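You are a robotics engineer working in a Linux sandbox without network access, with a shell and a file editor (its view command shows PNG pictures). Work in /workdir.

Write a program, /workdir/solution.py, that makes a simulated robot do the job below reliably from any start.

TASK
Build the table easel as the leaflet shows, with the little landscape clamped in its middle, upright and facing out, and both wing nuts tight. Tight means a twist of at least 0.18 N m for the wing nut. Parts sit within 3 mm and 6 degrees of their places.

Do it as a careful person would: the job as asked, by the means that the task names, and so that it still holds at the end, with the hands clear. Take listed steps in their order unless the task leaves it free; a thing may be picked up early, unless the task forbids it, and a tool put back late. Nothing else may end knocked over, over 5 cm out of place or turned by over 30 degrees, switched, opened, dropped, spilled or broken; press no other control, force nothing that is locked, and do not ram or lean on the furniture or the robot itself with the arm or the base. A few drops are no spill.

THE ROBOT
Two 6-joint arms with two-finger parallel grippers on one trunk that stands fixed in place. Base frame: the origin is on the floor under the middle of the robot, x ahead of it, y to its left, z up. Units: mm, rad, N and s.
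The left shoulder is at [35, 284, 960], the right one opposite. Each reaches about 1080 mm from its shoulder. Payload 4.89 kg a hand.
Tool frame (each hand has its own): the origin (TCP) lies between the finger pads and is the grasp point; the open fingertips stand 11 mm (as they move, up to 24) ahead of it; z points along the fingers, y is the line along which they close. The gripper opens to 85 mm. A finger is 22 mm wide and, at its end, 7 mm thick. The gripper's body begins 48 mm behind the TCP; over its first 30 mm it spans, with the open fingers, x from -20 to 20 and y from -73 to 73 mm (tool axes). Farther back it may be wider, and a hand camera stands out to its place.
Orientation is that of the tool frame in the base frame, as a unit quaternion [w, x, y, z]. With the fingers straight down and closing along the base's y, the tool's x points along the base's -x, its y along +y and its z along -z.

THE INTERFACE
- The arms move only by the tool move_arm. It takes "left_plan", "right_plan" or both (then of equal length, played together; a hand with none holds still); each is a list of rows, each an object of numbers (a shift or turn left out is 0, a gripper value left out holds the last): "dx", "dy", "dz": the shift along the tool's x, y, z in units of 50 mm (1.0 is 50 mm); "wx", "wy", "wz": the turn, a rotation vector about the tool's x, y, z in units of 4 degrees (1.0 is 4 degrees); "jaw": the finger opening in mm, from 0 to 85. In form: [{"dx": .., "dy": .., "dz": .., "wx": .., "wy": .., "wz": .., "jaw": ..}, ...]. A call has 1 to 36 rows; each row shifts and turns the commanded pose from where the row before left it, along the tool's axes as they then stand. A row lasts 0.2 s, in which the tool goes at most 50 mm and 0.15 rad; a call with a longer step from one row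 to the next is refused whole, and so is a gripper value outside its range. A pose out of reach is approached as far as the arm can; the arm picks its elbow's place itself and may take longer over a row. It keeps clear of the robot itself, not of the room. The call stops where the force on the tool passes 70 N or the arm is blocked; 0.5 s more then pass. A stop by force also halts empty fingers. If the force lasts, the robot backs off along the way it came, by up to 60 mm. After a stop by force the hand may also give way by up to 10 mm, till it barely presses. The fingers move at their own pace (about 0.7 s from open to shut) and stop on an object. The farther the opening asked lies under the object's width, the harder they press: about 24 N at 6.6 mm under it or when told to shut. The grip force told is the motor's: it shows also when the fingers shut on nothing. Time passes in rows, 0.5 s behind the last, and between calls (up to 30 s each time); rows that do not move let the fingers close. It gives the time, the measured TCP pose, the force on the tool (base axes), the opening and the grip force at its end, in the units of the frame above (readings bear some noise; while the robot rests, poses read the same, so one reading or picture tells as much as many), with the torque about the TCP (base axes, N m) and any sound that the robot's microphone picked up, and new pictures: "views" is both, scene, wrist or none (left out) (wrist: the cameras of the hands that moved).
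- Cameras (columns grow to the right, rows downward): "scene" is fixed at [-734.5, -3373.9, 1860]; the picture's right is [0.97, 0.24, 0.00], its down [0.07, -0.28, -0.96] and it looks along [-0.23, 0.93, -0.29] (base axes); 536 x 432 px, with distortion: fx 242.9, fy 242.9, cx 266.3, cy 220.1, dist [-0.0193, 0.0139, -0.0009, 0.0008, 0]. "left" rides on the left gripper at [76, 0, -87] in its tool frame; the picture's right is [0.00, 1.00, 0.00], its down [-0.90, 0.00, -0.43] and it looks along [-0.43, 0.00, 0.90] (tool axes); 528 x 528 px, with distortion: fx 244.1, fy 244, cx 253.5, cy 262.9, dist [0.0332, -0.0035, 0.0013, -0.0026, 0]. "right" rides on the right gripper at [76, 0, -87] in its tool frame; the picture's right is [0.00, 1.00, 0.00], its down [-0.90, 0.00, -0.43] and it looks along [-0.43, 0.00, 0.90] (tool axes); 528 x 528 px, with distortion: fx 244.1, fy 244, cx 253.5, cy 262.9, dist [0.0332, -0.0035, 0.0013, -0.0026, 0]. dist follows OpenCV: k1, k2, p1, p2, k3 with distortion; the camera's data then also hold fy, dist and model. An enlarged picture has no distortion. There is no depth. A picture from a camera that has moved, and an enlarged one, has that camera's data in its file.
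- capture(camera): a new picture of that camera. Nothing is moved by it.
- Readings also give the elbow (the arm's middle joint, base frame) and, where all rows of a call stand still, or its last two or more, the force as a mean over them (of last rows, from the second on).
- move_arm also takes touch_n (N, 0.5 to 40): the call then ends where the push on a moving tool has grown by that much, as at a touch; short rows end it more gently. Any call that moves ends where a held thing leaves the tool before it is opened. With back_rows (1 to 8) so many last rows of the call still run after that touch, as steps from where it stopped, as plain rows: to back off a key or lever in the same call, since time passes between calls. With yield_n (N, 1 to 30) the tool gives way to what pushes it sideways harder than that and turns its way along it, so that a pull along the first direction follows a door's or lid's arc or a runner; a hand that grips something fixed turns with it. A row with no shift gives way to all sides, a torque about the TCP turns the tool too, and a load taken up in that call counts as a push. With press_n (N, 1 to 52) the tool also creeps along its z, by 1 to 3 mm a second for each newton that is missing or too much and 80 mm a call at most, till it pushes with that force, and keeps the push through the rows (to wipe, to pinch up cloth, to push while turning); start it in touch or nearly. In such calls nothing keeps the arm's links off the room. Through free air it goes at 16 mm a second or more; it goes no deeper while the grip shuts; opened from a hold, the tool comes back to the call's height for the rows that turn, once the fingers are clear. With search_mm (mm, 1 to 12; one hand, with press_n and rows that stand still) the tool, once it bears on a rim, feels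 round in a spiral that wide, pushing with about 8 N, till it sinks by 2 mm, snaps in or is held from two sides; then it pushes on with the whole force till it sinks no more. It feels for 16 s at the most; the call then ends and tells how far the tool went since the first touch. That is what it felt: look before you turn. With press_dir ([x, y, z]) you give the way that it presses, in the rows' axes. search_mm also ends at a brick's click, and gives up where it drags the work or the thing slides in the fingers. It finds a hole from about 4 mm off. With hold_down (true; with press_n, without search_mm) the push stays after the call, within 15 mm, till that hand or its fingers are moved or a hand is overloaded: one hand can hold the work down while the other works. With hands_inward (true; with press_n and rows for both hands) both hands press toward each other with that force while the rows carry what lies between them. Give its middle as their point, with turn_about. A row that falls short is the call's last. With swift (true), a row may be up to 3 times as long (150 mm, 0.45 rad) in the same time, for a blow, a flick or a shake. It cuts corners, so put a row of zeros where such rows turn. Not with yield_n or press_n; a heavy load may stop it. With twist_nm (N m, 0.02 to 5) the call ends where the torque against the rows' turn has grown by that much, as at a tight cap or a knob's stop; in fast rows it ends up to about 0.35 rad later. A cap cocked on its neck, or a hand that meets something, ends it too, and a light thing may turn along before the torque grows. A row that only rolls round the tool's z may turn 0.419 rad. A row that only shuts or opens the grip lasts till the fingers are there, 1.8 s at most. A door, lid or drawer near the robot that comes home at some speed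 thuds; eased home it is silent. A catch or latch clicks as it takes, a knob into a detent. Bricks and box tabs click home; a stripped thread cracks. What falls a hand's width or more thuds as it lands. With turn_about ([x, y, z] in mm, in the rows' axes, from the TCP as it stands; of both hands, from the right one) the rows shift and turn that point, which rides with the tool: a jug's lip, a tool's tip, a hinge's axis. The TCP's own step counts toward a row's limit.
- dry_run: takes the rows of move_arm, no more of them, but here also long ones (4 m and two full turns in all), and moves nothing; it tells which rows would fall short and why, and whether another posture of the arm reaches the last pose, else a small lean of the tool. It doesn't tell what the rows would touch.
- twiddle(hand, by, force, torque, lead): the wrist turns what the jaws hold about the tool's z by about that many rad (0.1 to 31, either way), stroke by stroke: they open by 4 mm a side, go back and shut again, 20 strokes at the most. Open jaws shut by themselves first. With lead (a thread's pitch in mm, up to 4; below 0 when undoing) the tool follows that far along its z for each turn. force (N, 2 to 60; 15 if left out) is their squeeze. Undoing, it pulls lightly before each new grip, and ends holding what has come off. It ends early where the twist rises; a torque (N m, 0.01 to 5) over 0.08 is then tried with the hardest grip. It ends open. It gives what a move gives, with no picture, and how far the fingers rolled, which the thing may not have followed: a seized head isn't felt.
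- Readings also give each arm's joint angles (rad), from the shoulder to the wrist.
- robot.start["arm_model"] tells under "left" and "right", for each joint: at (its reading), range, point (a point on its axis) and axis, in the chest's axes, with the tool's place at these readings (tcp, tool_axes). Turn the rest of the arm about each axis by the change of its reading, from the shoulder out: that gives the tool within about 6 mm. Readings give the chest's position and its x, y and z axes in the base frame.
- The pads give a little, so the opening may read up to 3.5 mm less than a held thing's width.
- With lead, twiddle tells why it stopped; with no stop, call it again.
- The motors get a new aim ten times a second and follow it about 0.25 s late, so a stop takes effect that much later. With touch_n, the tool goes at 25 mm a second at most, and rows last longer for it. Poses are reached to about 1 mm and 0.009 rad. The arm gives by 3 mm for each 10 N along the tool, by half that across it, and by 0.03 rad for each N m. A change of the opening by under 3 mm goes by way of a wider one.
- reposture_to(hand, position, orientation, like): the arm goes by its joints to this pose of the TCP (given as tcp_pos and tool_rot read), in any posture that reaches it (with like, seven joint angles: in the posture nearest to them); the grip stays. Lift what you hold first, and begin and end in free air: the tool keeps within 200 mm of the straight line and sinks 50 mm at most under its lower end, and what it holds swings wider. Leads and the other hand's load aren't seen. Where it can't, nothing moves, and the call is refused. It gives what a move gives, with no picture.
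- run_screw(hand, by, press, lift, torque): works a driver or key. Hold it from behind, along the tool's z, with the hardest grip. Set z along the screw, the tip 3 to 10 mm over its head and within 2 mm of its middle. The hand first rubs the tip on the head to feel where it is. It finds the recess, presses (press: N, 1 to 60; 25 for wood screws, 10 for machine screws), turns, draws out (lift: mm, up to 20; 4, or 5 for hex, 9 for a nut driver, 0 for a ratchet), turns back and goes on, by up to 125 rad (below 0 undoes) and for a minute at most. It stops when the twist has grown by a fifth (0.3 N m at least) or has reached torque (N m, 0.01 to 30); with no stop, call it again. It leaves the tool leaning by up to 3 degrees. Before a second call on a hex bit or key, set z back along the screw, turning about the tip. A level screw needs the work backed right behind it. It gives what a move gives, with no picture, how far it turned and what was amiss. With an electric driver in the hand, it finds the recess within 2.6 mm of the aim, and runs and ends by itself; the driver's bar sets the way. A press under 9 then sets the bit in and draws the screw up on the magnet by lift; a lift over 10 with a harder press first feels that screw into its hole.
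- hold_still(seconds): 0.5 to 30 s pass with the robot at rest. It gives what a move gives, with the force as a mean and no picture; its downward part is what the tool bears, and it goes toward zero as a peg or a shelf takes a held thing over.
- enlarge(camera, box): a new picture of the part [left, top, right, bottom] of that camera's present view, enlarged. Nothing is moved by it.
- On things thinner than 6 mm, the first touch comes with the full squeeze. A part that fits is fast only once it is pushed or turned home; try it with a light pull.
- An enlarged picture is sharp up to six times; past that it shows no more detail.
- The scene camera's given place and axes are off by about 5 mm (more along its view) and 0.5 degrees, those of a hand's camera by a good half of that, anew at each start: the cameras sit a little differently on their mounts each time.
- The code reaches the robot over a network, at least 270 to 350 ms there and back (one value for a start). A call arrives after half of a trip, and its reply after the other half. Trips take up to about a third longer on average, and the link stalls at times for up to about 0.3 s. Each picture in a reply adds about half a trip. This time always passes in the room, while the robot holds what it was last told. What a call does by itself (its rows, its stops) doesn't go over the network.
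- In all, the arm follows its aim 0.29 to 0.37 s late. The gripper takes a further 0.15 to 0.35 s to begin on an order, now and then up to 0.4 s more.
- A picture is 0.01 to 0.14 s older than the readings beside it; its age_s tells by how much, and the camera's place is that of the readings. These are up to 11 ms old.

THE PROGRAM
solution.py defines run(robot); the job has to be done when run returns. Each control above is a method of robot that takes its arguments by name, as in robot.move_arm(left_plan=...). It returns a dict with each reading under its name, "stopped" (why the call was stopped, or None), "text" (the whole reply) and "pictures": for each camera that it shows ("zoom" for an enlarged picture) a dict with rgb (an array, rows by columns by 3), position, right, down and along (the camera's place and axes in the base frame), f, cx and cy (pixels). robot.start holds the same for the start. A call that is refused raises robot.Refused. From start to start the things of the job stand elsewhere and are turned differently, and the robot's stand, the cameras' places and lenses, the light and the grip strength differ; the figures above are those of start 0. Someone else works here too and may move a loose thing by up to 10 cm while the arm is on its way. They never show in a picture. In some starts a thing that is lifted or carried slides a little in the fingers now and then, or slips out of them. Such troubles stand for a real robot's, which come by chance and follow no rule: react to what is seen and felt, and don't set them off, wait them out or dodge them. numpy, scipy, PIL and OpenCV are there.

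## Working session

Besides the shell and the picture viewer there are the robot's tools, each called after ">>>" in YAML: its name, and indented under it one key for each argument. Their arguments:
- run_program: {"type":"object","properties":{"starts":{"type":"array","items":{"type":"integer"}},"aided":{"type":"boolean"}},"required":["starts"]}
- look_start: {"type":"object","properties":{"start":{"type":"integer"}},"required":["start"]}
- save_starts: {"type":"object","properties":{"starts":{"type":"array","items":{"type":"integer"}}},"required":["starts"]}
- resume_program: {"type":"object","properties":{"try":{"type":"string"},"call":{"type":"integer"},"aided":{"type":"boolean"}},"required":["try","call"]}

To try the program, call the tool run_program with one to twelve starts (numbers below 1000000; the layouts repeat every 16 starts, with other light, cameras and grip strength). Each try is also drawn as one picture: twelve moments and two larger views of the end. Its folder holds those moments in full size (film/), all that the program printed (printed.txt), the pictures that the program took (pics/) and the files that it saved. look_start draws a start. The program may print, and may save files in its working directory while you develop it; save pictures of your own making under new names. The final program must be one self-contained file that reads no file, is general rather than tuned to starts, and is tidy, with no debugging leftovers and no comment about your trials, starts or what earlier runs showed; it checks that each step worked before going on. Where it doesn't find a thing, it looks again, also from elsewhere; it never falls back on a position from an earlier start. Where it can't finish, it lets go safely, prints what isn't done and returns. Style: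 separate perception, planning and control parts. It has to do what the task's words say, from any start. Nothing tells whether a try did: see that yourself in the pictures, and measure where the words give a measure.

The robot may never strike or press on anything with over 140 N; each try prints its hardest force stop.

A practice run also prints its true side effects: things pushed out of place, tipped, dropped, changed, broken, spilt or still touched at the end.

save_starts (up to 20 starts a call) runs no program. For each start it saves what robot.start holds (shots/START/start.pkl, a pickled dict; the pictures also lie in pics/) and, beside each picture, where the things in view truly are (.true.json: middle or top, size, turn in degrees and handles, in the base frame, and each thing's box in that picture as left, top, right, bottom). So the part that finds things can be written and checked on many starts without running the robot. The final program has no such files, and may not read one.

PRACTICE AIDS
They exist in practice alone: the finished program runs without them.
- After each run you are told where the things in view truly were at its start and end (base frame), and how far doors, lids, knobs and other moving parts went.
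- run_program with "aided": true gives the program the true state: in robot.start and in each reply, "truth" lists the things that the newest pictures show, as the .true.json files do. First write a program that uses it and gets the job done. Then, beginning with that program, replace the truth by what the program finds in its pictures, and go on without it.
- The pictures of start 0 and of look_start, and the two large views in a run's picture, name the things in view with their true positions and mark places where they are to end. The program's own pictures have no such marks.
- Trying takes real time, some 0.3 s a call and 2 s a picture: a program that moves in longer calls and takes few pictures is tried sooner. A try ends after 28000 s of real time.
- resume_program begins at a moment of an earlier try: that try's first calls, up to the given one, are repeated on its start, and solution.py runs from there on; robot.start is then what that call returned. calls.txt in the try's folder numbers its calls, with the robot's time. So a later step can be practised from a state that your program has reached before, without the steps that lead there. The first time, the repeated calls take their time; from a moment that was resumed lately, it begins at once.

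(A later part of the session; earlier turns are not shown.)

>>> run_program:
  starts: [195,208,209,210,212,213,214,215,216,217,218,219]
  aided: true

```text
start 195: the program ran to its end; ended at 735 s after 272 calls; force stops 0; side effects: none; picture: runs/050_start195/film.png
truly, at the start (base frame, mm): easel base middle [541.0, -512.0, 741.0], turned 94.0 degrees; easel upright middle [406.0, -341.0, 727.0], turned -90.0 degrees; easel upright middle [364.0, -264.0, 727.0], turned -87.0 degrees; dark easel ledge middle [342.0, -492.0, 735.0], turned -100.0 degrees; little landscape middle [547.0, -777.0, 791.0], turned -72.0 degrees; pale easel clamp middle [437.0, -741.0, 732.0], turned -93.0 degrees; head rail middle [311.0, -695.0, 727.0], turned 86.0 degrees; wing nut middle [249.0, -798.0, 729.0], turned 80.0 degrees; wing nut middle [371.0, -705.0, 729.0], turned 122.0 degrees; brass thumb nut middle [289.0, -936.0, 735.0], turned -90.0 degrees; brass thumb nut middle [289.0, -883.0, 735.0], turned -90.0 degrees; fibre washer middle [289.0, -988.0, 739.0], turned -90.0 degrees; orange oil study middle [386.0, -978.0, 776.0], turned -90.0 degrees; fittings board middle [289.0, -963.0, 728.0], turned -90.0 degrees; fibre washer middle [289.0, -1038.0, 739.0], turned -90.0 degrees; green oil study middle [422.0, -978.0, 776.0], turned -90.0 degrees
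truly, at the end (base frame, mm): easel base middle [540.0, -511.0, 741.0], turned 95.0 degrees; easel upright middle [535.0, -456.0, 859.0], turned -85.0 degrees; easel upright middle [544.0, -565.0, 859.0], turned 95.0 degrees; dark easel ledge middle [531.0, -512.0, 797.0], turned -85.0 degrees; little landscape middle [519.0, -513.0, 863.0], turned -85.0 degrees; pale easel clamp middle [529.0, -512.0, 933.0], turned -85.0 degrees; head rail middle [539.0, -511.0, 978.0], turned -86.0 degrees; wing nut middle [544.0, -565.0, 994.0], turned -82.0 degrees; wing nut middle [535.0, -457.0, 994.0], turned 102.0 degrees
The easel is built.
calls 272 cpu 43 real 563

start 208: the program ran to its end; ended at 903 s after 346 calls; force stops 0; side effects: none; picture: runs/050_start208/film.png
truly, at the start (base frame, mm): easel base middle [694.0, 40.0, 741.0], turned -40.0 degrees; easel upright middle [537.0, 112.0, 727.0], turned -49.0 degrees; easel upright middle [448.0, 138.0, 727.0], turned -44.0 degrees; dark easel ledge middle [562.0, -71.0, 735.0], turned -30.0 degrees; little landscape middle [897.0, -72.0, 791.0], turned -56.0 degrees; pale easel clamp middle [802.0, -156.0, 732.0], turned -43.0 degrees; head rail middle [703.0, -225.0, 727.0], turned -51.0 degrees; wing nut middle [898.0, -264.0, 729.0], turned 57.0 degrees; wing nut middle [902.0, -197.0, 729.0], turned 46.0 degrees; brass thumb nut middle [829.0, -349.0, 735.0], turned -45.0 degrees; brass thumb nut middle [866.0, -387.0, 735.0], turned -45.0 degrees; fittings board middle [885.0, -406.0, 728.0], turned -45.0 degrees; orange oil study middle [965.0, -348.0, 776.0], turned -45.0 degrees; green oil study middle [990.0, -322.0, 776.0], turned -45.0 degrees; canvas holder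 middle [897.0, -72.0, 730.0], turned -56.0 degrees; leaflet middle [886.0, 231.0, 853.0], turned -47.0 degrees
truly, at the end (base frame, mm): easel base middle [693.0, 39.0, 741.0], turned -40.0 degrees; easel upright middle [651.0, 74.0, 859.0], turned -40.0 degrees; easel upright middle [734.0, 4.0, 859.0], turned -40.0 degrees; dark easel ledge middle [687.0, 32.0, 797.0], turned -40.0 degrees; little landscape middle [679.0, 24.0, 863.0], turned -40.0 degrees; pale easel clamp middle [685.0, 30.0, 933.0], turned -40.0 degrees; head rail middle [691.0, 38.0, 978.0], turned 140.0 degrees; wing nut middle [734.0, 3.0, 994.0], turned 145.0 degrees; wing nut middle [651.0, 73.0, 994.0], turned 140.0 degrees
the canvas slipped out of the fingers
the clamp slipped out of the fingers
the rail slipped out of the fingers
the nut slipped out of the fingers
The easel is built.
calls 346 cpu 74 real 663

start 209: the program ran to its end; ended at 746 s after 274 calls; force stops 0; side effects: none; picture: runs/050_start209/film.png
truly, at the start (base frame, mm): easel base middle [667.0, 28.0, 741.0], turned -50.0 degrees; easel upright middle [521.0, 99.0, 727.0], turned -44.0 degrees; easel upright middle [504.0, 183.0, 727.0], turned -41.0 degrees; dark easel ledge middle [562.0, -115.0, 735.0], turned -48.0 degrees; little landscape middle [864.0, -86.0, 791.0], turned -42.0 degrees; pale easel clamp middle [847.0, -191.0, 732.0], turned -47.0 degrees; head rail middle [748.0, -216.0, 727.0], turned -44.0 degrees; wing nut middle [827.0, 75.0, 729.0], turned 33.0 degrees; wing nut middle [694.0, -271.0, 729.0], turned 174.0 degrees; leaflet middle [896.0, 240.0, 853.0], turned -39.0 degrees; brass thumb nut middle [829.0, -349.0, 735.0], turned -45.0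 degrees; brass thumb nut middle [866.0, -386.0, 735.0], turned -45.0 degrees; fittings board middle [885.0, -406.0, 728.0], turned -45.0 degrees; fibre washer middle [903.0, -423.0, 739.0], turned -45.0 degrees; orange oil study middle [965.0, -348.0, 776.0], turned -45.0 degrees; canvas holder middle [864.0, -86.0, 730.0], turned -42.0 degrees
truly, at the end (base frame, mm): easel base middle [668.0, 30.0, 741.0], turned -51.0 degrees; easel upright middle [633.0, 73.0, 859.0], turned 129.0 degrees; easel upright middle [702.0, -12.0, 859.0], turned -51.0 degrees; dark easel ledge middle [661.0, 25.0, 797.0], turned -51.0 degrees; little landscape middle [653.0, 16.0, 863.0], turned -51.0 degrees; pale easel clamp middle [659.0, 24.0, 933.0], turned -51.0 degrees; head rail middle [667.0, 30.0, 978.0], turned 129.0 degrees; wing nut middle [702.0, -12.0, 994.0], turned -84.0 degrees; wing nut middle [633.0, 72.0, 994.0], turned -19.0 degrees
The easel is built.
calls 274 cpu 47 real 572

start 210: the program ran to its end; ended at 772 s after 289 calls; force stops 0; side effects: none; picture: runs/050_start210/film.png
truly, at the start (base frame, mm): easel base middle [497.0, -467.0, 741.0], turned -89.0 degrees; easel upright middle [374.0, -327.0, 727.0], turned -89.0 degrees; easel upright middle [409.0, -229.0, 727.0], turned -85.0 degrees; dark easel ledge middle [338.0, -489.0, 735.0], turned -96.0 degrees; little landscape middle [541.0, -680.0, 791.0], turned -86.0 degrees; pale easel clamp middle [424.0, -675.0, 732.0], turned -90.0 degrees; head rail middle [304.0, -670.0, 727.0], turned 158.0 degrees; wing nut middle [294.0, -754.0, 729.0], turned 170.0 degrees; wing nut middle [471.0, -790.0, 729.0], turned -48.0 degrees; fibre washer middle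 [289.0, -938.0, 739.0], turned -90.0 degrees; brass thumb nut middle [289.0, -886.0, 735.0], turned -90.0 degrees; fibre washer middle [289.0, -988.0, 739.0], turned -90.0 degrees; orange oil study middle [386.0, -928.0, 776.0], turned -90.0 degrees; brass thumb nut middle [289.0, -833.0, 735.0], turned -90.0 degrees; fittings board middle [289.0, -913.0, 728.0], turned -90.0 degrees; green oil study middle [422.0, -928.0, 776.0], turned -90.0 degrees
truly, at the end (base frame, mm): easel base middle [495.0, -468.0, 741.0], turned -88.0 degrees; easel upright middle [497.0, -522.0, 859.0], turned 91.0 degrees; easel upright middle [494.0, -413.0, 859.0], turned -88.0 degrees; dark easel ledge middle [487.0, -468.0, 797.0], turned -89.0 degrees; little landscape middle [475.0, -468.0, 863.0], turned -89.0 degrees; pale easel clamp middle [484.0, -468.0, 933.0], turned -89.0 degrees; head rail middle [495.0, -467.0, 978.0], turned -89.0 degrees; wing nut middle [493.0, -413.0, 994.0], turned 88.0 degrees; wing nut middle [496.0, -522.0, 994.0], turned 94.0 degrees
The easel is built.
calls 289 cpu 47 real 574

start 212: the program ran to its end; ended at 862 s after 317 calls; force stops 0; side effects: none; picture: runs/050_start212/film.png
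truly, at the start (base frame, mm): easel base middle [745.0, 93.0, 741.0], turned -142.0 degrees; easel upright middle [511.0, 83.0, 727.0], turned -46.0 degrees; easel upright middle [499.0, 175.0, 727.0], turned -43.0 degrees; dark easel ledge middle [643.0, -38.0, 735.0], turned -44.0 degrees; little landscape middle [899.0, -91.0, 791.0], turned -32.0 degrees; pale easel clamp middle [845.0, -157.0, 732.0], turned -51.0 degrees; head rail middle [761.0, -217.0, 727.0], turned -47.0 degrees; wing nut middle [685.0, -292.0, 729.0], turned 22.0 degrees; leaflet middle [868.0, 288.0, 853.0], turned -45.0 degrees; brass thumb nut middle [829.0, -349.0, 735.0], turned -45.0 degrees; brass thumb nut middle [866.0, -387.0, 735.0], turned -45.0 degrees; fibre washer middle [903.0, -424.0, 739.0], turned -45.0 degrees; fittings board middle [885.0, -406.0, 728.0], turned -45.0 degrees; orange oil study middle [965.0, -348.0, 776.0], turned -45.0 degrees; green oil study middle [990.0, -322.0, 776.0], turned -45.0 degrees; fibre washer middle [938.0, -459.0, 739.0], turned -45.0 degrees
truly, at the end (base frame, mm): easel base middle [746.0, 90.0, 741.0], turned -143.0 degrees; easel upright middle [703.0, 57.0, 859.0], turned -143.0 degrees; easel upright middle [790.0, 123.0, 859.0], turned -143.0 degrees; dark easel ledge middle [741.0, 97.0, 797.0], turned -143.0 degrees; little landscape middle [735.0, 107.0, 863.0], turned -143.0 degrees; pale easel clamp middle [740.0, 99.0, 933.0], turned -143.0 degrees; head rail middle [745.0, 90.0, 978.0], turned 37.0 degrees; wing nut middle [789.0, 123.0, 994.0], turned 51.0 degrees; wing nut middle [703.0, 58.0, 994.0], turned 158.0 degrees
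the nut slipped out of the fingers
the nut slipped out of the fingers
The easel is built.
calls 317 cpu 54 real 651

start 213: the program ran to its end; ended at 846 s after 317 calls; force stops 0; side effects: none; picture: runs/050_start213/film.png
truly, at the start (base frame, mm): easel base middle [696.0, 44.0, 741.0], turned -41.0 degrees; easel upright middle [503.0, 71.0, 727.0], turned -42.0 degrees; easel upright middle [509.0, 207.0, 727.0], turned -40.0 degrees; dark easel ledge middle [573.0, -97.0, 735.0], turned -56.0 degrees; little landscape middle [920.0, -102.0, 791.0], turned -56.0 degrees; pale easel clamp middle [813.0, -146.0, 732.0], turned -50.0 degrees; head rail middle [765.0, -248.0, 727.0], turned -59.0 degrees; wing nut middle [885.0, -262.0, 729.0], turned -13.0 degrees; wing nut middle [751.0, -329.0, 729.0], turned -16.0 degrees; brass thumb nut middle [829.0, -349.0, 735.0], turned -45.0 degrees; brass thumb nut middle [866.0, -387.0, 735.0], turned -45.0 degrees; leaflet middle [912.0, 263.0, 853.0], turned -47.0 degrees
truly, at the end (base frame, mm): easel base middle [697.0, 42.0, 741.0], turned -42.0 degrees; easel upright middle [657.0, 78.0, 859.0], turned -42.0 degrees; easel upright middle [738.0, 5.0, 859.0], turned 138.0 degrees; dark easel ledge middle [692.0, 35.0, 797.0], turned -42.0 degrees; little landscape middle [684.0, 26.0, 863.0], turned -42.0 degrees; pale easel clamp middle [690.0, 33.0, 933.0], turned -42.0 degrees; head rail middle [697.0, 41.0, 978.0], turned 139.0 degrees; wing nut middle [657.0, 78.0, 994.0], turned -116.0 degrees; wing nut middle [738.0, 5.0, 994.0], turned 140.0 degrees
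The easel is built.
calls 317 cpu 51 real 605

start 214: the program ran to its end; ended at 855 s after 306 calls; force stops 0; side effects: none; picture: runs/050_start214/film.png
truly, at the start (base frame, mm): easel base middle [700.0, 43.0, 741.0], turned -49.0 degrees; easel upright middle [522.0, 101.0, 727.0], turned -47.0 degrees; easel upright middle [511.0, 196.0, 727.0], turned -50.0 degrees; dark easel ledge middle [570.0, -55.0, 735.0], turned -52.0 degrees; little landscape middle [909.0, -76.0, 791.0], turned -26.0 degrees; pale easel clamp middle [791.0, -173.0, 732.0], turned -44.0 degrees; head rail middle [719.0, -232.0, 727.0], turned 144.0 degrees; wing nut middle [563.0, -169.0, 729.0], turned 2.0 degrees; wing nut middle [867.0, -304.0, 729.0], turned -24.0 degrees; leaflet middle [905.0, 209.0, 853.0], turned -57.0 degrees; brass thumb nut middle [829.0, -349.0, 735.0], turned -45.0 degrees; brass thumb nut middle [866.0, -386.0, 735.0], turned -45.0 degrees; fibre washer middle [903.0, -423.0, 739.0], turned -45.0 degrees; fittings board middle [885.0, -406.0, 728.0], turned -45.0 degrees; orange oil study middle [965.0, -348.0, 776.0], turned -45.0 degrees; fibre washer middle [939.0, -459.0, 739.0], turned -45.0 degrees
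truly, at the end (base frame, mm): easel base middle [702.0, 44.0, 741.0], turned -52.0 degrees; easel upright middle [736.0, 1.0, 859.0], turned 128.0 degrees; dark easel ledge middle [695.0, 39.0, 797.0], turned -52.0 degrees; little landscape middle [686.0, 32.0, 863.0], turned -52.0 degrees; pale easel clamp middle [693.0, 38.0, 933.0], turned -52.0 degrees; head rail middle [702.0, 43.0, 978.0], turned -51.0 degrees; wing nut middle [668.0, 87.0, 994.0], turned 125.0 degrees; wing nut middle [736.0, 1.0, 994.0], turned -85.0 degrees
The easel is built.
calls 306 cpu 50 real 635

start 215: the program ran to its end; ended at 741 s after 264 calls; force stops 0; side effects: none; picture: runs/050_start215/film.png
truly, at the start (base frame, mm): easel base middle [684.0, 37.0, 741.0], turned -51.0 degrees; easel upright middle [552.0, 126.0, 727.0], turned -46.0 degrees; easel upright middle [523.0, 215.0, 727.0], turned -51.0 degrees; dark easel ledge middle [469.0, -66.0, 735.0], turned -45.0 degrees; little landscape middle [910.0, -64.0, 791.0], turned -44.0 degrees; pale easel clamp middle [857.0, -172.0, 732.0], turned -61.0 degrees; head rail middle [695.0, -171.0, 727.0], turned -141.0 degrees; wing nut middle [555.0, -13.0, 729.0], turned -41.0 degrees; wing nut middle [775.0, -228.0, 729.0], turned -28.0 degrees; brass thumb nut middle [829.0, -349.0, 735.0], turned -45.0 degrees; leaflet middle [908.0, 179.0, 853.0], turned -38.0 degrees; brass thumb nut middle [866.0, -387.0, 735.0], turned -45.0 degrees; fittings board middle [885.0, -406.0, 728.0], turned -45.0 degrees; orange oil study middle [965.0, -348.0, 776.0], turned -45.0 degrees; green oil study middle [990.0, -322.0, 776.0], turned -45.0 degrees; canvas holder middle [910.0, -64.0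, 730.0], turned -44.0 degrees
truly, at the end (base frame, mm): easel base middle [686.0, 36.0, 741.0], turned -51.0 degrees; easel upright middle [720.0, -6.0, 859.0], turned -51.0 degrees; easel upright middle [651.0, 79.0, 859.0], turned -51.0 degrees; dark easel ledge middle [679.0, 31.0, 797.0], turned -51.0 degrees; little landscape middle [670.0, 24.0, 863.0], turned -51.0 degrees; pale easel clamp middle [677.0, 30.0, 933.0], turned -51.0 degrees; head rail middle [687.0, 37.0, 978.0], turned 129.0 degrees; wing nut middle [652.0, 79.0, 994.0], turned -84.0 degrees; wing nut middle [719.0, -6.0, 994.0], turned 136.0 degrees
The easel is built.
calls 264 cpu 58 real 567

start 216: the program ran to its end; ended at 736 s after 272 calls; force stops 0; side effects: none; picture: runs/050_start216/film.png
truly, at the start (base frame, mm): easel base middle [524.0, -506.0, 741.0], turned -91.0 degrees; easel upright middle [448.0, -367.0, 727.0], turned -90.0 degrees; easel upright middle [481.0, -297.0, 727.0], turned -99.0 degrees; dark easel ledge middle [325.0, -508.0, 735.0], turned 108.0 degrees; little landscape middle [578.0, -719.0, 791.0], turned -89.0 degrees; pale easel clamp middle [474.0, -724.0, 732.0], turned 87.0 degrees; head rail middle [376.0, -763.0, 727.0], turned -99.0 degrees; wing nut middle [316.0, -820.0, 729.0], turned 18.0 degrees; wing nut middle [302.0, -720.0, 729.0], turned 124.0 degrees; brass thumb nut middle [339.0, -936.0, 735.0], turned -90.0 degrees; brass thumb nut middle [339.0, -883.0, 735.0], turned -90.0 degrees; fibre washer middle [339.0, -988.0, 739.0], turned -90.0 degrees; fittings board middle [339.0, -963.0, 728.0], turned -90.0 degrees; fibre washer middle [339.0, -1038.0, 739.0], turned -90.0 degrees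; orange oil study middle [436.0, -978.0, 776.0], turned -90.0 degrees; green oil study middle [472.0, -978.0, 776.0], turned -90.0 degrees
truly, at the end (base frame, mm): easel base middle [522.0, -513.0, 741.0], turned -90.0 degrees; easel upright middle [522.0, -458.0, 859.0], turned -90.0 degrees; easel upright middle [522.0, -567.0, 859.0], turned -90.0 degrees; dark easel ledge middle [514.0, -513.0, 797.0], turned -90.0 degrees; little landscape middle [502.0, -512.0, 863.0], turned -90.0 degrees; pale easel clamp middle [512.0, -512.0, 933.0], turned -90.0 degrees; head rail middle [522.0, -513.0, 978.0], turned 90.0 degrees; wing nut middle [522.0, -458.0, 994.0], turned -90.0 degrees; wing nut middle [522.0, -567.0, 994.0], turned -146.0 degrees
The easel is built.
calls 272 cpu 54 real 560

start 217: the program ran to its end; ended at 804 s after 296 calls; force stops 0; side effects: none; picture: runs/050_start217/film.png
truly, at the start (base frame, mm): easel base middle [682.0, 34.0, 741.0], turned 31.0 degrees; easel upright middle [520.0, 90.0, 727.0], turned -42.0 degrees; easel upright middle [493.0, 146.0, 727.0], turned -44.0 degrees; dark easel ledge middle [545.0, -105.0, 735.0], turned -42.0 degrees; little landscape middle [934.0, -92.0, 791.0], turned -40.0 degrees; pale easel clamp middle [860.0, -176.0, 732.0], turned 126.0 degrees; head rail middle [780.0, -218.0, 727.0], turned -47.0 degrees; wing nut middle [719.0, -320.0, 729.0], turned -54.0 degrees; wing nut middle [652.0, -208.0, 729.0], turned 111.0 degrees; leaflet middle [874.0, 175.0, 853.0], turned -45.0 degrees; brass thumb nut middle [829.0, -349.0, 735.0], turned -45.0 degrees
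truly, at the end (base frame, mm): easel base middle [683.0, 35.0, 741.0], turned 31.0 degrees; easel upright middle [730.0, 63.0, 859.0], turned 31.0 degrees; easel upright middle [636.0, 7.0, 859.0], turned 31.0 degrees; dark easel ledge middle [679.0, 42.0, 797.0], turned -149.0 degrees; little landscape middle [673.0, 53.0, 863.0], turned -149.0 degrees; pale easel clamp middle [677.0, 44.0, 933.0], turned -149.0 degrees; head rail middle [683.0, 35.0, 978.0], turned 30.0 degrees; wing nut middle [636.0, 8.0, 994.0], turned 152.0 degrees; wing nut middle [729.0, 64.0, 994.0], turned -35.0 degrees
the upright slipped out of the fingers
The easel is built.
calls 296 cpu 48 real 621

start 218: the program ran to its end; ended at 763 s after 283 calls; force stops 0; side effects: none; picture: runs/050_start218/film.png
truly, at the start (base frame, mm): easel base middle [691.0, 38.0, 741.0], turned -36.0 degrees; easel upright middle [544.0, 121.0, 727.0], turned -46.0 degrees; easel upright middle [544.0, 223.0, 727.0], turned -41.0 degrees; dark easel ledge middle [555.0, -95.0, 735.0], turned 140.0 degrees; little landscape middle [930.0, -62.0, 791.0], turned -38.0 degrees; pale easel clamp middle [812.0, -142.0, 732.0], turned -45.0 degrees; head rail middle [777.0, -249.0, 727.0], turned -65.0 degrees; wing nut middle [656.0, -247.0, 729.0], turned 67.0 degrees; brass thumb nut middle [829.0, -349.0, 735.0], turned -45.0 degrees; brass thumb nut middle [866.0, -387.0, 735.0], turned -45.0 degrees; fittings board middle [885.0, -406.0, 728.0], turned -45.0 degrees; leaflet middle [904.0, 210.0, 853.0], turned -42.0 degrees; fibre washer middle [903.0, -424.0, 739.0], turned -45.0 degrees; orange oil study middle [965.0, -348.0, 776.0], turned -45.0 degrees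; green oil study middle [990.0, -322.0, 776.0], turned -45.0 degrees
truly, at the end (base frame, mm): easel base middle [693.0, 40.0, 741.0], turned -37.0 degrees; easel upright middle [736.0, 7.0, 859.0], turned -37.0 degrees; easel upright middle [649.0, 73.0, 859.0], turned -37.0 degrees; dark easel ledge middle [687.0, 33.0, 797.0], turned -37.0 degrees; little landscape middle [680.0, 24.0, 863.0], turned -37.0 degrees; pale easel clamp middle [686.0, 32.0, 933.0], turned -37.0 degrees; head rail middle [693.0, 39.0, 978.0], turned 143.0 degrees; wing nut middle [649.0, 73.0, 994.0], turned -33.0 degrees; wing nut middle [736.0, 6.0, 994.0], turned -37.0 degrees
The easel is built.
calls 283 cpu 48 real 567

start 219: the program ran to its end; ended at 869 s after 296 calls; force stops 0; side effects: none; picture: runs/050_start219/film.png
truly, at the start (base frame, mm): easel base middle [449.0, -446.0, 741.0], turned -88.0 degrees; easel upright middle [401.0, -296.0, 727.0], turned -89.0 degrees; easel upright middle [460.0, -232.0, 727.0], turned -89.0 degrees; dark easel ledge middle [245.0, -440.0, 735.0], turned -88.0 degrees; little landscape middle [596.0, -621.0, 791.0], turned -80.0 degrees; pale easel clamp middle [458.0, -715.0, 732.0], turned -76.0 degrees; head rail middle [317.0, -714.0, 727.0], turned -104.0 degrees; wing nut middle [319.0, -595.0, 729.0], turned 161.0 degrees; wing nut middle [231.0, -733.0, 729.0], turned 144.0 degrees; fibre washer middle [289.0, -938.0, 739.0], turned -90.0 degrees; brass thumb nut middle [289.0, -886.0, 735.0], turned -90.0 degrees; fibre washer middle [289.0, -988.0, 739.0], turned -90.0 degrees; brass thumb nut middle [289.0, -833.0, 735.0], turned -90.0 degrees; fittings board middle [289.0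, -913.0, 728.0], turned -90.0 degrees; orange oil study middle [386.0, -928.0, 776.0], turned -90.0 degrees; green oil study middle [422.0, -928.0, 776.0], turned -90.0 degrees
truly, at the end (base frame, mm): easel base middle [451.0, -446.0, 741.0], turned -88.0 degrees; easel upright middle [452.0, -501.0, 859.0], turned 92.0 degrees; easel upright middle [448.0, -392.0, 859.0], turned -88.0 degrees; dark easel ledge middle [442.0, -447.0, 797.0], turned -88.0 degrees; little landscape middle [430.0, -446.0, 863.0], turned -88.0 degrees; pale easel clamp middle [439.0, -447.0, 933.0], turned -88.0 degrees; head rail middle [450.0, -447.0, 978.0], turned 93.0 degrees; wing nut middle [448.0, -392.0, 994.0], turned 53.0 degrees; wing nut middle [451.0, -501.0, 994.0], turned -145.0 degrees
the upright slipped out of the fingers
The easel is built.
calls 296 cpu 62 real 644
```

```bash
cd /workdir && cp -r src src_050 && ls && wc -l src/*.py && cat mk.sh && ls runs | tail -30
```

```text
__pycache__
data
dev
lg.sh
mk.sh
pics
runs
shots
solution.py
solution_035.py
solution_044.py
src
src_033
src_034
src_040
src_044
src_045
src_050
start0
truth_tab.py
   184 src/a_geometry.py
   214 src/b_kit.py
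   262 src/c_vision.py
   219 src/d_detect.py
   314 src/d_scene.py
   294 src/e_planning.py
   351 src/f_grips.py
   190 src/g_control.py
   304 src/h_looking.py
    96 src/i_nuts.py
   279 src/j_job.py
  2707 total
#!/bin/bash
# usage: mk.sh '{cfg json}'  -> dev build;  mk.sh final
cd /workdir
if [ "$1" = final ]; then cat src/*.py > solution.py; else echo "${1:-{\}}" > dev/cfg.json; cat src/*.py dev/hook.py > solution.py; fi
python3 -m pyflakes solution.py 2>/dev/null | head; python3 -m py_compile solution.py
046_start184
046_start185
046_start186
046_start187
046_start188
046_start189
046_start190
046_start191
046_start192
046_start193
047_start188
048_start139
049_start194
049_start195
049_start196
049_start197
049_start200
049_start206
050_start195
050_start208
050_start209
050_start210
050_start212
050_start213
050_start214
050_start215
050_start216
050_start217
050_start218
050_start219
```

```bash
cd /workdir && for d in runs/050*; do echo "== $d"; grep -E "leant|PRINT|TWIST [0-9]" $d/log.txt | cut -c1-200 | head -30; done
```

```text
== runs/050_start195
   TWIST 0.35 height 0.0
   TWIST 0.36 height 0.2
PRINT The easel is built.
PRINT calls 272 cpu 43 real 563
== runs/050_start208
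PRINT the canvas slipped out of the fingers
PRINT the clamp slipped out of the fingers
PRINT the rail slipped out of the fingers
   TWIST 0.38 height 0.2
PRINT the nut slipped out of the fingers
   TWIST 0.35 height 0.3
PRINT The easel is built.
PRINT calls 346 cpu 74 real 663
== runs/050_start209
     EXTRA {'the left forearm leant on something, up to 6 N': ''}
   TWIST 0.37 height 0.2
   TWIST 0.37 height 0.3
PRINT The easel is built.
PRINT calls 274 cpu 47 real 572
== runs/050_start210
   TWIST 0.38 height 0.2
   TWIST 0.39 height 0.2
PRINT The easel is built.
PRINT calls 289 cpu 47 real 574
== runs/050_start212
PRINT the nut slipped out of the fingers
   TWIST 0.32 height 0.2
PRINT the nut slipped out of the fingers
   TWIST 0.39 height 0.0
PRINT The easel is built.
PRINT calls 317 cpu 54 real 651
== runs/050_start213
   TWIST 0.34 height 0.2
   TWIST 0.33 height 0.0
PRINT The easel is built.
PRINT calls 317 cpu 51 real 605
== runs/050_start214
   TWIST 0.38 height 0.0
   TWIST 0.40 height 0.0
PRINT The easel is built.
PRINT calls 306 cpu 50 real 635
== runs/050_start215
   TWIST 0.37 height 0.1
   TWIST 0.35 height 0.3
PRINT The easel is built.
PRINT calls 264 cpu 58 real 567
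== runs/050_start216
   TWIST 0.34 height 0.2
   TWIST 0.38 height 0.1
PRINT The easel is built.
PRINT calls 272 cpu 54 real 560
== runs/050_start217
PRINT the upright slipped out of the fingers
   TWIST 0.12 height 0.3
   TWIST 0.35 height 0.3
   TWIST 0.09 height 0.3
   TWIST 0.29 height 0.3
PRINT The easel is built.
PRINT calls 296 cpu 48 real 621
== runs/050_start218
   TWIST 0.36 height 0.2
   TWIST 0.32 height 0.2
PRINT The easel is built.
PRINT calls 283 cpu 48 real 567
== runs/050_start219
PRINT the upright slipped out of the fingers
   TWIST 0.35 height 0.1
   TWIST 0.34 height 0.0
PRINT The easel is built.
PRINT calls 296 cpu 62 real 644
```

```bash
cd /workdir && cat src/a_geometry.py src/b_kit.py
```

```text
import collections
import functools
import itertools
import math

import cv2
import numpy as np
from numpy.linalg import inv
from scipy import ndimage
from scipy.spatial import ConvexHull, cKDTree
from scipy.spatial.transform import Rotation

# ======================================================================================
# Geometry. Poses are 4 x 4 matrices, lengths are in mm, angles in degrees unless noted.
# ======================================================================================

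UP = np.array([0.0, 0.0, 1.0])
DEG = math.pi / 180


def shift(x=0.0, y=0.0, z=0.0):
    pose = np.eye(4)
    pose[:3, 3] = x, y, z
    return pose


def raised(pose, height):
    return shift(z=height) @ pose


def twist_pose(twist):
    """Pose from a shift (mm) and a rotation vector (rad)."""
    pose = shift(*twist[:3])
    pose[:3, :3] = cv2.Rodrigues(np.asarray(twist[3:], float))[0]
    return pose


def pose_twist(pose):
    return np.r_[pose[:3, 3], Rotation.from_matrix(pose[:3, :3]).as_rotvec()]


def turn(axis, degrees):
    twist = np.zeros(6)
    twist[3 + "xyz".index(axis)] = degrees * DEG
    return twist_pose(twist)


def apply(pose, points):
    return np.asarray(points, float) @ pose[:3, :3].T + pose[:3, 3]


def pose_from_axes(axes, origin):
    """Pose with these (slightly rounded) x, y and z axes."""
    u, _, vt = np.linalg.svd(np.array(axes, float).T)
    pose = shift(*origin)
    pose[:3, :3] = u @ vt
    return pose


def unit(v):
    return v / np.maximum(np.linalg.norm(v, axis=-1, keepdims=True), 1e-9)


def heading(pose):
    return math.atan2(pose[1, 0], pose[0, 0]) / DEG


def lean(pose):
    """Angle between the pose's z axis and the vertical."""
    return math.acos(np.clip(pose[2, 2], -1, 1)) / DEG


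def pose_slant(tool):
    """Angle between the fingers and straight down."""
    return 180 - lean(tool)


def first(pair):
    return pair[0]


def gap_between(a, b):
    """Distance and angle between two poses."""
    twist = pose_twist(inv(a) @ b)
    return np.linalg.norm(twist[:3]), np.linalg.norm(twist[3:]) / DEG


def spread_out(points, count, worth=1.0):
    """The indices of some points that lie far apart, with a bias toward those of more worth."""
    chosen, apart = [], np.full(len(points), 1e4)
    while len(chosen) < min(count, len(points)):
        chosen.append(np.argmax(apart * worth))
        apart = np.minimum(apart, np.linalg.norm(points - points[chosen[-1]], axis=1))
    return chosen


def box_corners(xs, ys, zs):
    return np.array(list(itertools.product(xs, ys, zs)), float)


def circle(centre, radius, count=16):
    a = (np.arange(count) + 0.5) * 2 * math.pi / count
    return np.c_[np.cos(a), np.sin(a), 0 * a] * radius + centre


class Solid:
    """A convex body, as the planes n . x + d <= 0."""

    def __init__(self, corners):
        self.corners = np.asarray(corners, float)
        self.planes = np.unique(ConvexHull(self.corners).equations.round(6), axis=0)

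    def clearance(self, points):
        """A lower bound of each point's distance; below zero inside."""
        return (points @ self.planes[:, :3].T + self.planes[:, 3]).max(axis=-1)

    def hides(self, points, eye, margin):
        """Which lines of sight pass through the body, grown by the margin."""
        at_point = points @ self.planes[:, :3].T + self.planes[:, 3] - margin
        at_eye = self.planes[:, :3] @ eye + self.planes[:, 3] - margin
        with np.errstate(divide="ignore", invalid="ignore"):
            crossing = at_point / (at_point - at_eye)
        enter = np.where(at_point > 0, np.where(at_eye > 0, 2.0, crossing), 0.0).max(axis=1)
        leave = np.where((at_point <= 0) & (at_eye > 0), crossing, 1.0).min(axis=1)
        return enter < leave


class Shape:
    """A thing's convex solids, and the edges and round outlines that show in pictures."""

    def __init__(self, spacing=3.0):
        self.spacing = spacing
        self.solids, self.rods = [], []
        self.points, self.tangents = np.zeros((0, 3)), np.zeros((0, 3))
        self.weights = np.zeros(0)
        self.corners = self.low = self.high = None

    def solid(self, corners):
        self.solids.append(Solid(corners))
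        self.corners = np.vstack([solid.corners for solid in self.solids])
        self.low, self.high = self.corners.min(axis=0), self.corners.max(axis=0)

    def line(self, a, b, weight=1.0, spacing=None):
        a, b = np.array(a, float), np.array(b, float)
        count = max(1, round(np.linalg.norm(b - a) / (spacing or self.spacing)))
        along = (np.arange(count)[:, None] + 1) / (count + 1)
        self.points = np.vstack([self.points, a + along * (b - a)])
        self.tangents = np.vstack([self.tangents, np.tile(unit(b - a), (count, 1))])
        self.weights = np.r_[self.weights, np.full(count, weight)]

    def loop(self, corners, weight=1.0, spacing=None):
        for a, b in zip(corners, np.roll(corners, -1, axis=0)):
            self.line(a, b, weight, spacing)

    def tube(self, first, second, weight=1.0):
        """The edges of a prism or frustum between two like polygons."""
        self.loop(first, weight)
        self.loop(second, weight)
        for a, b in zip(first, second):
            self.line(a, b, weight)

    def rod(self, a, b, radius, count):
        """The outline of a cylinder, which depends on where it is seen from."""
        a, b = np.array(a, float), np.array(b, float)
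        along = (np.arange(count)[:, None] + 0.5) / count
        self.rods.append((a + along * (b - a), unit(b - a), radius))

    def outline(self, eye):
        """Edge points, tangents and weights that the shape itself leaves in view."""
        points, tangents, weights = [self.points], [self.tangents], [self.weights]
        for centres, axis, radius in self.rods:
            side = unit(np.cross(axis, centres - eye)) * radius
            points += [centres + side, centres - side]
            tangents.append(np.tile(axis, (2 * len(centres), 1)))
            weights.append(np.ones(2 * len(centres)))
        points, tangents, weights = map(np.concatenate, (points, tangents, weights))
        seen = ~self.hides(points, eye, -0.3)
        return points[seen], tangents[seen], weights[seen]

    def hides(self, points, eye, margin):
        hidden = np.zeros(len(points), bool)
        for solid in self.solids:
            hidden |= solid.hides(points, eye, margin)
        return hidden


# ======================================================================================
# The kit. Each part's frame has x along its length, y to the easel's back, z up and its
# origin under its middle. Seats are the parts' places in the frame of the base.
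# ======================================================================================

POST_X = 55.0            # mortises, holes and studs lie this far from the middle
BASE_TOP = 42.0
MORTISE_FLOOR = 6.0
SHOULDER = 245.0         # heights along an upright, from its foot
STUD_TIP = 267.0
PIN_TOP = 55.5
LEDGE_HOLE_Y, LEDGE_TOP, GROOVE_FLOOR = 8.5, 30.0, 16.0
LIP = (-26.4, -19.8)
CLAMP_HOLE_Y, CLAMP_GROOVE, CLAMP_TOP = 10.5, 7.0, 24.0
CANVAS_Y, CANVAS_TOP, CANVAS_LENGTH, CANVAS_DEPTH = -19.6, 130.0, 180.0, 16.0
HOLDER_FLOOR, HOLDER_TOP = 6.0, 20.0
RAIL_TOP = 14.0
HUB = 15.0
WINGSPAN = 39.0
THREAD_PITCH = 1.0


def rectangle(x, y, z, length, width):
    return np.array([[x + i * length / 2, y + j * width / 2, z] for i, j in ((-1, -1), (1, -1), (1, 1), (-1, 1))])


def section(profile, x):
    return np.array([[x, y, z] for y, z in profile], float)


def block_shape(length, width, height, across=3.0):
    """A block whose edges across its width have a spacing of their own."""
    shape = Shape()
    low, high = rectangle(0, 0, 0.3, length, width), rectangle(0, 0, height, length, width)
    for k in range(4):
        shape.line(low[k], high[k])
        for face in low, high:
            shape.line(face[k - 1], face[k], spacing=None if k % 2 else across)
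    shape.solid(np.vstack([low, high]))
    return shape


def base_shape():
    shape = Shape()
    profile = [(-89.8, 1.0), (-89.8, 16.2), (-35.6, 41.6), (35.6, 41.6), (89.8, 16.2), (89.8, 1.0)]
    for side in (-1, 1):
        inner, outer = section(profile, side * 78.3), section(profile, side * 103.9)
        shape.solid(np.vstack([inner, outer]))
        shape.loop(inner)
        shape.loop(outer)
        for corner in (0, 1, 4, 5):
            shape.line(inner[corner], outer[corner])
        shape.loop(rectangle(side * POST_X, 0, BASE_TOP, 20.6, 14.5), spacing=1.5)
        for z in (1.0, BASE_TOP):
            shape.line((-78, side * 20, z), (78, side * 20, z))
    shape.solid(box_corners((-78.3, 78.3), (-20, 20), (1.0, BASE_TOP)))
    return shape


def upright_shape():
    shape = Shape(4.0)
    foot, neck = rectangle(0, 0, 0, 20, 13.9), rectangle(0, 0, SHOULDER - 8.2, 20, 13.9)
    top = rectangle(0, 0, SHOULDER - 0.2, 14.5, 8.7)
    shape.loop(foot, spacing=1.2)
    shape.loop(top, spacing=1.2)
    for low, middle, high in zip(foot, neck, top):
        shape.line(low, middle)
        shape.line(middle, high, spacing=1.2)
    shape.solid(np.vstack([foot, neck, top]))
    shape.rod((0, 0, SHOULDER + 1), (0, 0, STUD_TIP - 1.5), 2.85, 14)
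    shape.loop(circle((0, 0, STUD_TIP - 0.3), 2.4, 12))
    shape.solid(np.vstack([circle((0, 0, z), 2.7, 8) for z in (SHOULDER, STUD_TIP - 0.5)]))
    for side in (-1, 1):
        shape.rod((side * 10.5, 0, PIN_TOP - 3), (side * 15, 0, PIN_TOP - 3), 2.95, 5)
    return shape


def grooved_shape(length, height, groove, floor, hole_y):
    """A bar with two holes and a groove, which opens upward if its floor is the higher half's."""
    shape = Shape()
    rim, back = (height, 0.5) if floor > height / 2 else (0.5, height)
    front, rear = groove
    profile = [(-26.4, back), (-26.4, rim), (front, rim), (front, floor),
               (rear, floor), (rear, rim), (26.4, rim), (26.4, back)]
    ends = (-length / 2, length / 2)
    shape.tube(section(profile, ends[0]), section(profile, ends[1]))
    for ys, z in (((-26.4, front), rim), ((-26.4, 26.4), floor), ((rear, 26.4), rim)):
        shape.solid(box_corners(ends, ys, (back, z)))
    for side, z in itertools.product((-1, 1), (0.5, height)):
        shape.loop(rectangle(side * POST_X, hole_y, z, 21.4, 15.0), spacing=1.5)
    return shape


def rail_shape():
    shape = block_shape(149.7, 23.8, RAIL_TOP)
    for side, z in itertools.product((-1, 1), (0.3, RAIL_TOP)):
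        shape.loop(circle((side * POST_X, 0, z), 4.2))
    return shape


def stud_shape():
    """What shows of an upright above the rail, about the point where it comes out."""
    shape, tip = Shape(), STUD_TIP - SHOULDER - RAIL_TOP
    shape.rod((0, 0, 0.5), (0, 0, tip - 1.5), 2.9, 10)
    shape.loop(circle((0, 0, tip), 1.95, 24))
    shape.loop(circle((0, 0, tip - 1.0), 2.9, 24), 0.6)
    shape.solid(np.vstack([circle((0, 0, z), 1.9, 8) for z in (0.0, tip - 0.5)]))
    return shape


def nut_shape():
    shape = Shape(1.5)
    shape.solid(np.vstack([circle((0, 0, z), 7.45) for z in (0.5, 10.8)]))
    shape.rod((0, 0, 1), (0, 0, 10), 7.45, 5)
    for z, radius, count in ((0.7, 7.45, 20), (10.8, 7.2, 20), (10.8, 3.45, 12)):
        shape.loop(circle((0, 0, z), radius, count))
    wing = [(7.2, 4.2), (12.0, 5.7), (19.4, 13.0), (17.6, 18.9), (12.1, 18.9), (4.9, 10.8)]
    for side in (-1, 1):
        faces = [np.array([[side * x, y, z] for x, z in wing]) for y in (-1.6, 1.6)]
        shape.solid(np.vstack(faces))
        for face, k in itertools.product(faces, range(5)):
            shape.line(face[k], face[k + 1])
        for k in (2, 3, 4):
            shape.line(faces[0][k], faces[1][k])
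    return shape


def holder_shape():
    shape = Shape()
    for side in (-1, 1):
        low, high = (rectangle(0, side * 17.5, z, 90, 17) for z in (0.5, HOLDER_TOP))
        shape.tube(low, high)
        shape.solid(np.vstack([low, high]))
    return shape


def leaflet_shape():
    shape = Shape(8.0)
    profile = [(-95, 0), (46, 265), (96, 0)]
    left, right = section(profile, -210), section(profile, 210)
    shape.solid(np.vstack([left, right]))
    shape.loop([left[0], right[0], right[1], left[1]])
    return shape


SHAPES = {
    "base": base_shape(),
    "upright": upright_shape(),
    "ledge": grooved_shape(199.8, LEDGE_TOP, (LIP[1], -2.4), GROOVE_FLOOR, LEDGE_HOLE_Y),
    "canvas": block_shape(179.4, 15.9, CANVAS_TOP - 0.5, 1.2),
    "clamp": grooved_shape(149.8, CLAMP_TOP, (-18.5, 0.3), CLAMP_GROOVE, CLAMP_HOLE_Y),
    "rail": rail_shape(),
    "stud": stud_shape(),
    "nut": nut_shape(),
    "holder": holder_shape(),
    "leaflet": leaflet_shape(),
}

LEDGE_Z = MORTISE_FLOOR + PIN_TOP
CANVAS_Z = LEDGE_Z + GROOVE_FLOOR
RAIL_Z = MORTISE_FLOOR + SHOULDER
STUD_Z = MORTISE_FLOOR + STUD_TIP
SEATS = {
    "upright": [shift(side * POST_X, 0, MORTISE_FLOOR) for side in (-1, 1)],
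    "ledge": [shift(0, -LEDGE_HOLE_Y, LEDGE_Z)],
    "canvas": [shift(0, CANVAS_Y, CANVAS_Z)],
    "clamp": [shift(0, -CLAMP_HOLE_Y, CANVAS_Z + CANVAS_TOP - CLAMP_GROOVE)],
    "rail": [shift(0, 0, RAIL_Z)],
    "nut": [shift(side * POST_X, 0, RAIL_Z + RAIL_TOP) for side in (-1, 1)],
}


def resting(kind, turned):
    """The pose in which a part, turned so, rests on the table about a point under its middle."""
    corners = apply(turned, SHAPES[kind].corners)
    return shift(*-(corners.min(axis=0) + corners.max(axis=0))[:2] / 2, -corners[:, 2].min()) @ turned


def bar_rests(kind, rolls):
    """A bar rolled over by these angles, and standing on either end."""
    return [resting(kind, turned) for turned in [turn("x", roll) for roll in rolls] + [turn("y", 90), turn("y", -90)]]


# How each thing may rest on the table: as it should, and toppled.
RESTS = {kind: [np.eye(4)] for kind in SHAPES}
RESTS["upright"] = [shift(0, SHOULDER / 2, 7) @ turn("x", 90)]
RESTS["canvas"] += [shift(z=HOLDER_FLOOR), shift(z=HOLDER_TOP)]
TOPPLED = collections.defaultdict(list, {
    "ledge": bar_rests("ledge", (180, 90, -90)),
    "canvas": bar_rests("canvas", (180, 90, -90)),
    "clamp": bar_rests("clamp", (180, 90, -90)),
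    "rail": bar_rests("rail", (90,)),
    "nut": [resting("nut", turn("x", tilt) @ turn("z", roll)) for tilt, roll in ((90, 16.5), (90, -16.5), (126, 0))],
})
ONE_SIDED = ("upright", "ledge", "canvas", "clamp")


def nearest_rest(kind, pose):
    return max(RESTS[kind] + TOPPLED[kind], key=lambda rest: rest[2, :3] @ pose[2, :3])


def is_propped(kind, pose):
    """Whether a part in this pose has one end clearly off the table."""
    tilt = lean(pose @ inv(nearest_rest(kind, pose)))
    return tilt * DEG * np.ptp(SHAPES[kind].corners, axis=0).max() > 7.0


def settled(kind, pose, table=0.0):
    """The pose in which a part comes to rest on the table when it is let go in this one."""
    rest = nearest_rest(kind, pose)
    frame = pose @ inv(rest)
    return shift(*frame[:2, 3], table) @ turn("z", heading(frame)) @ rest
```

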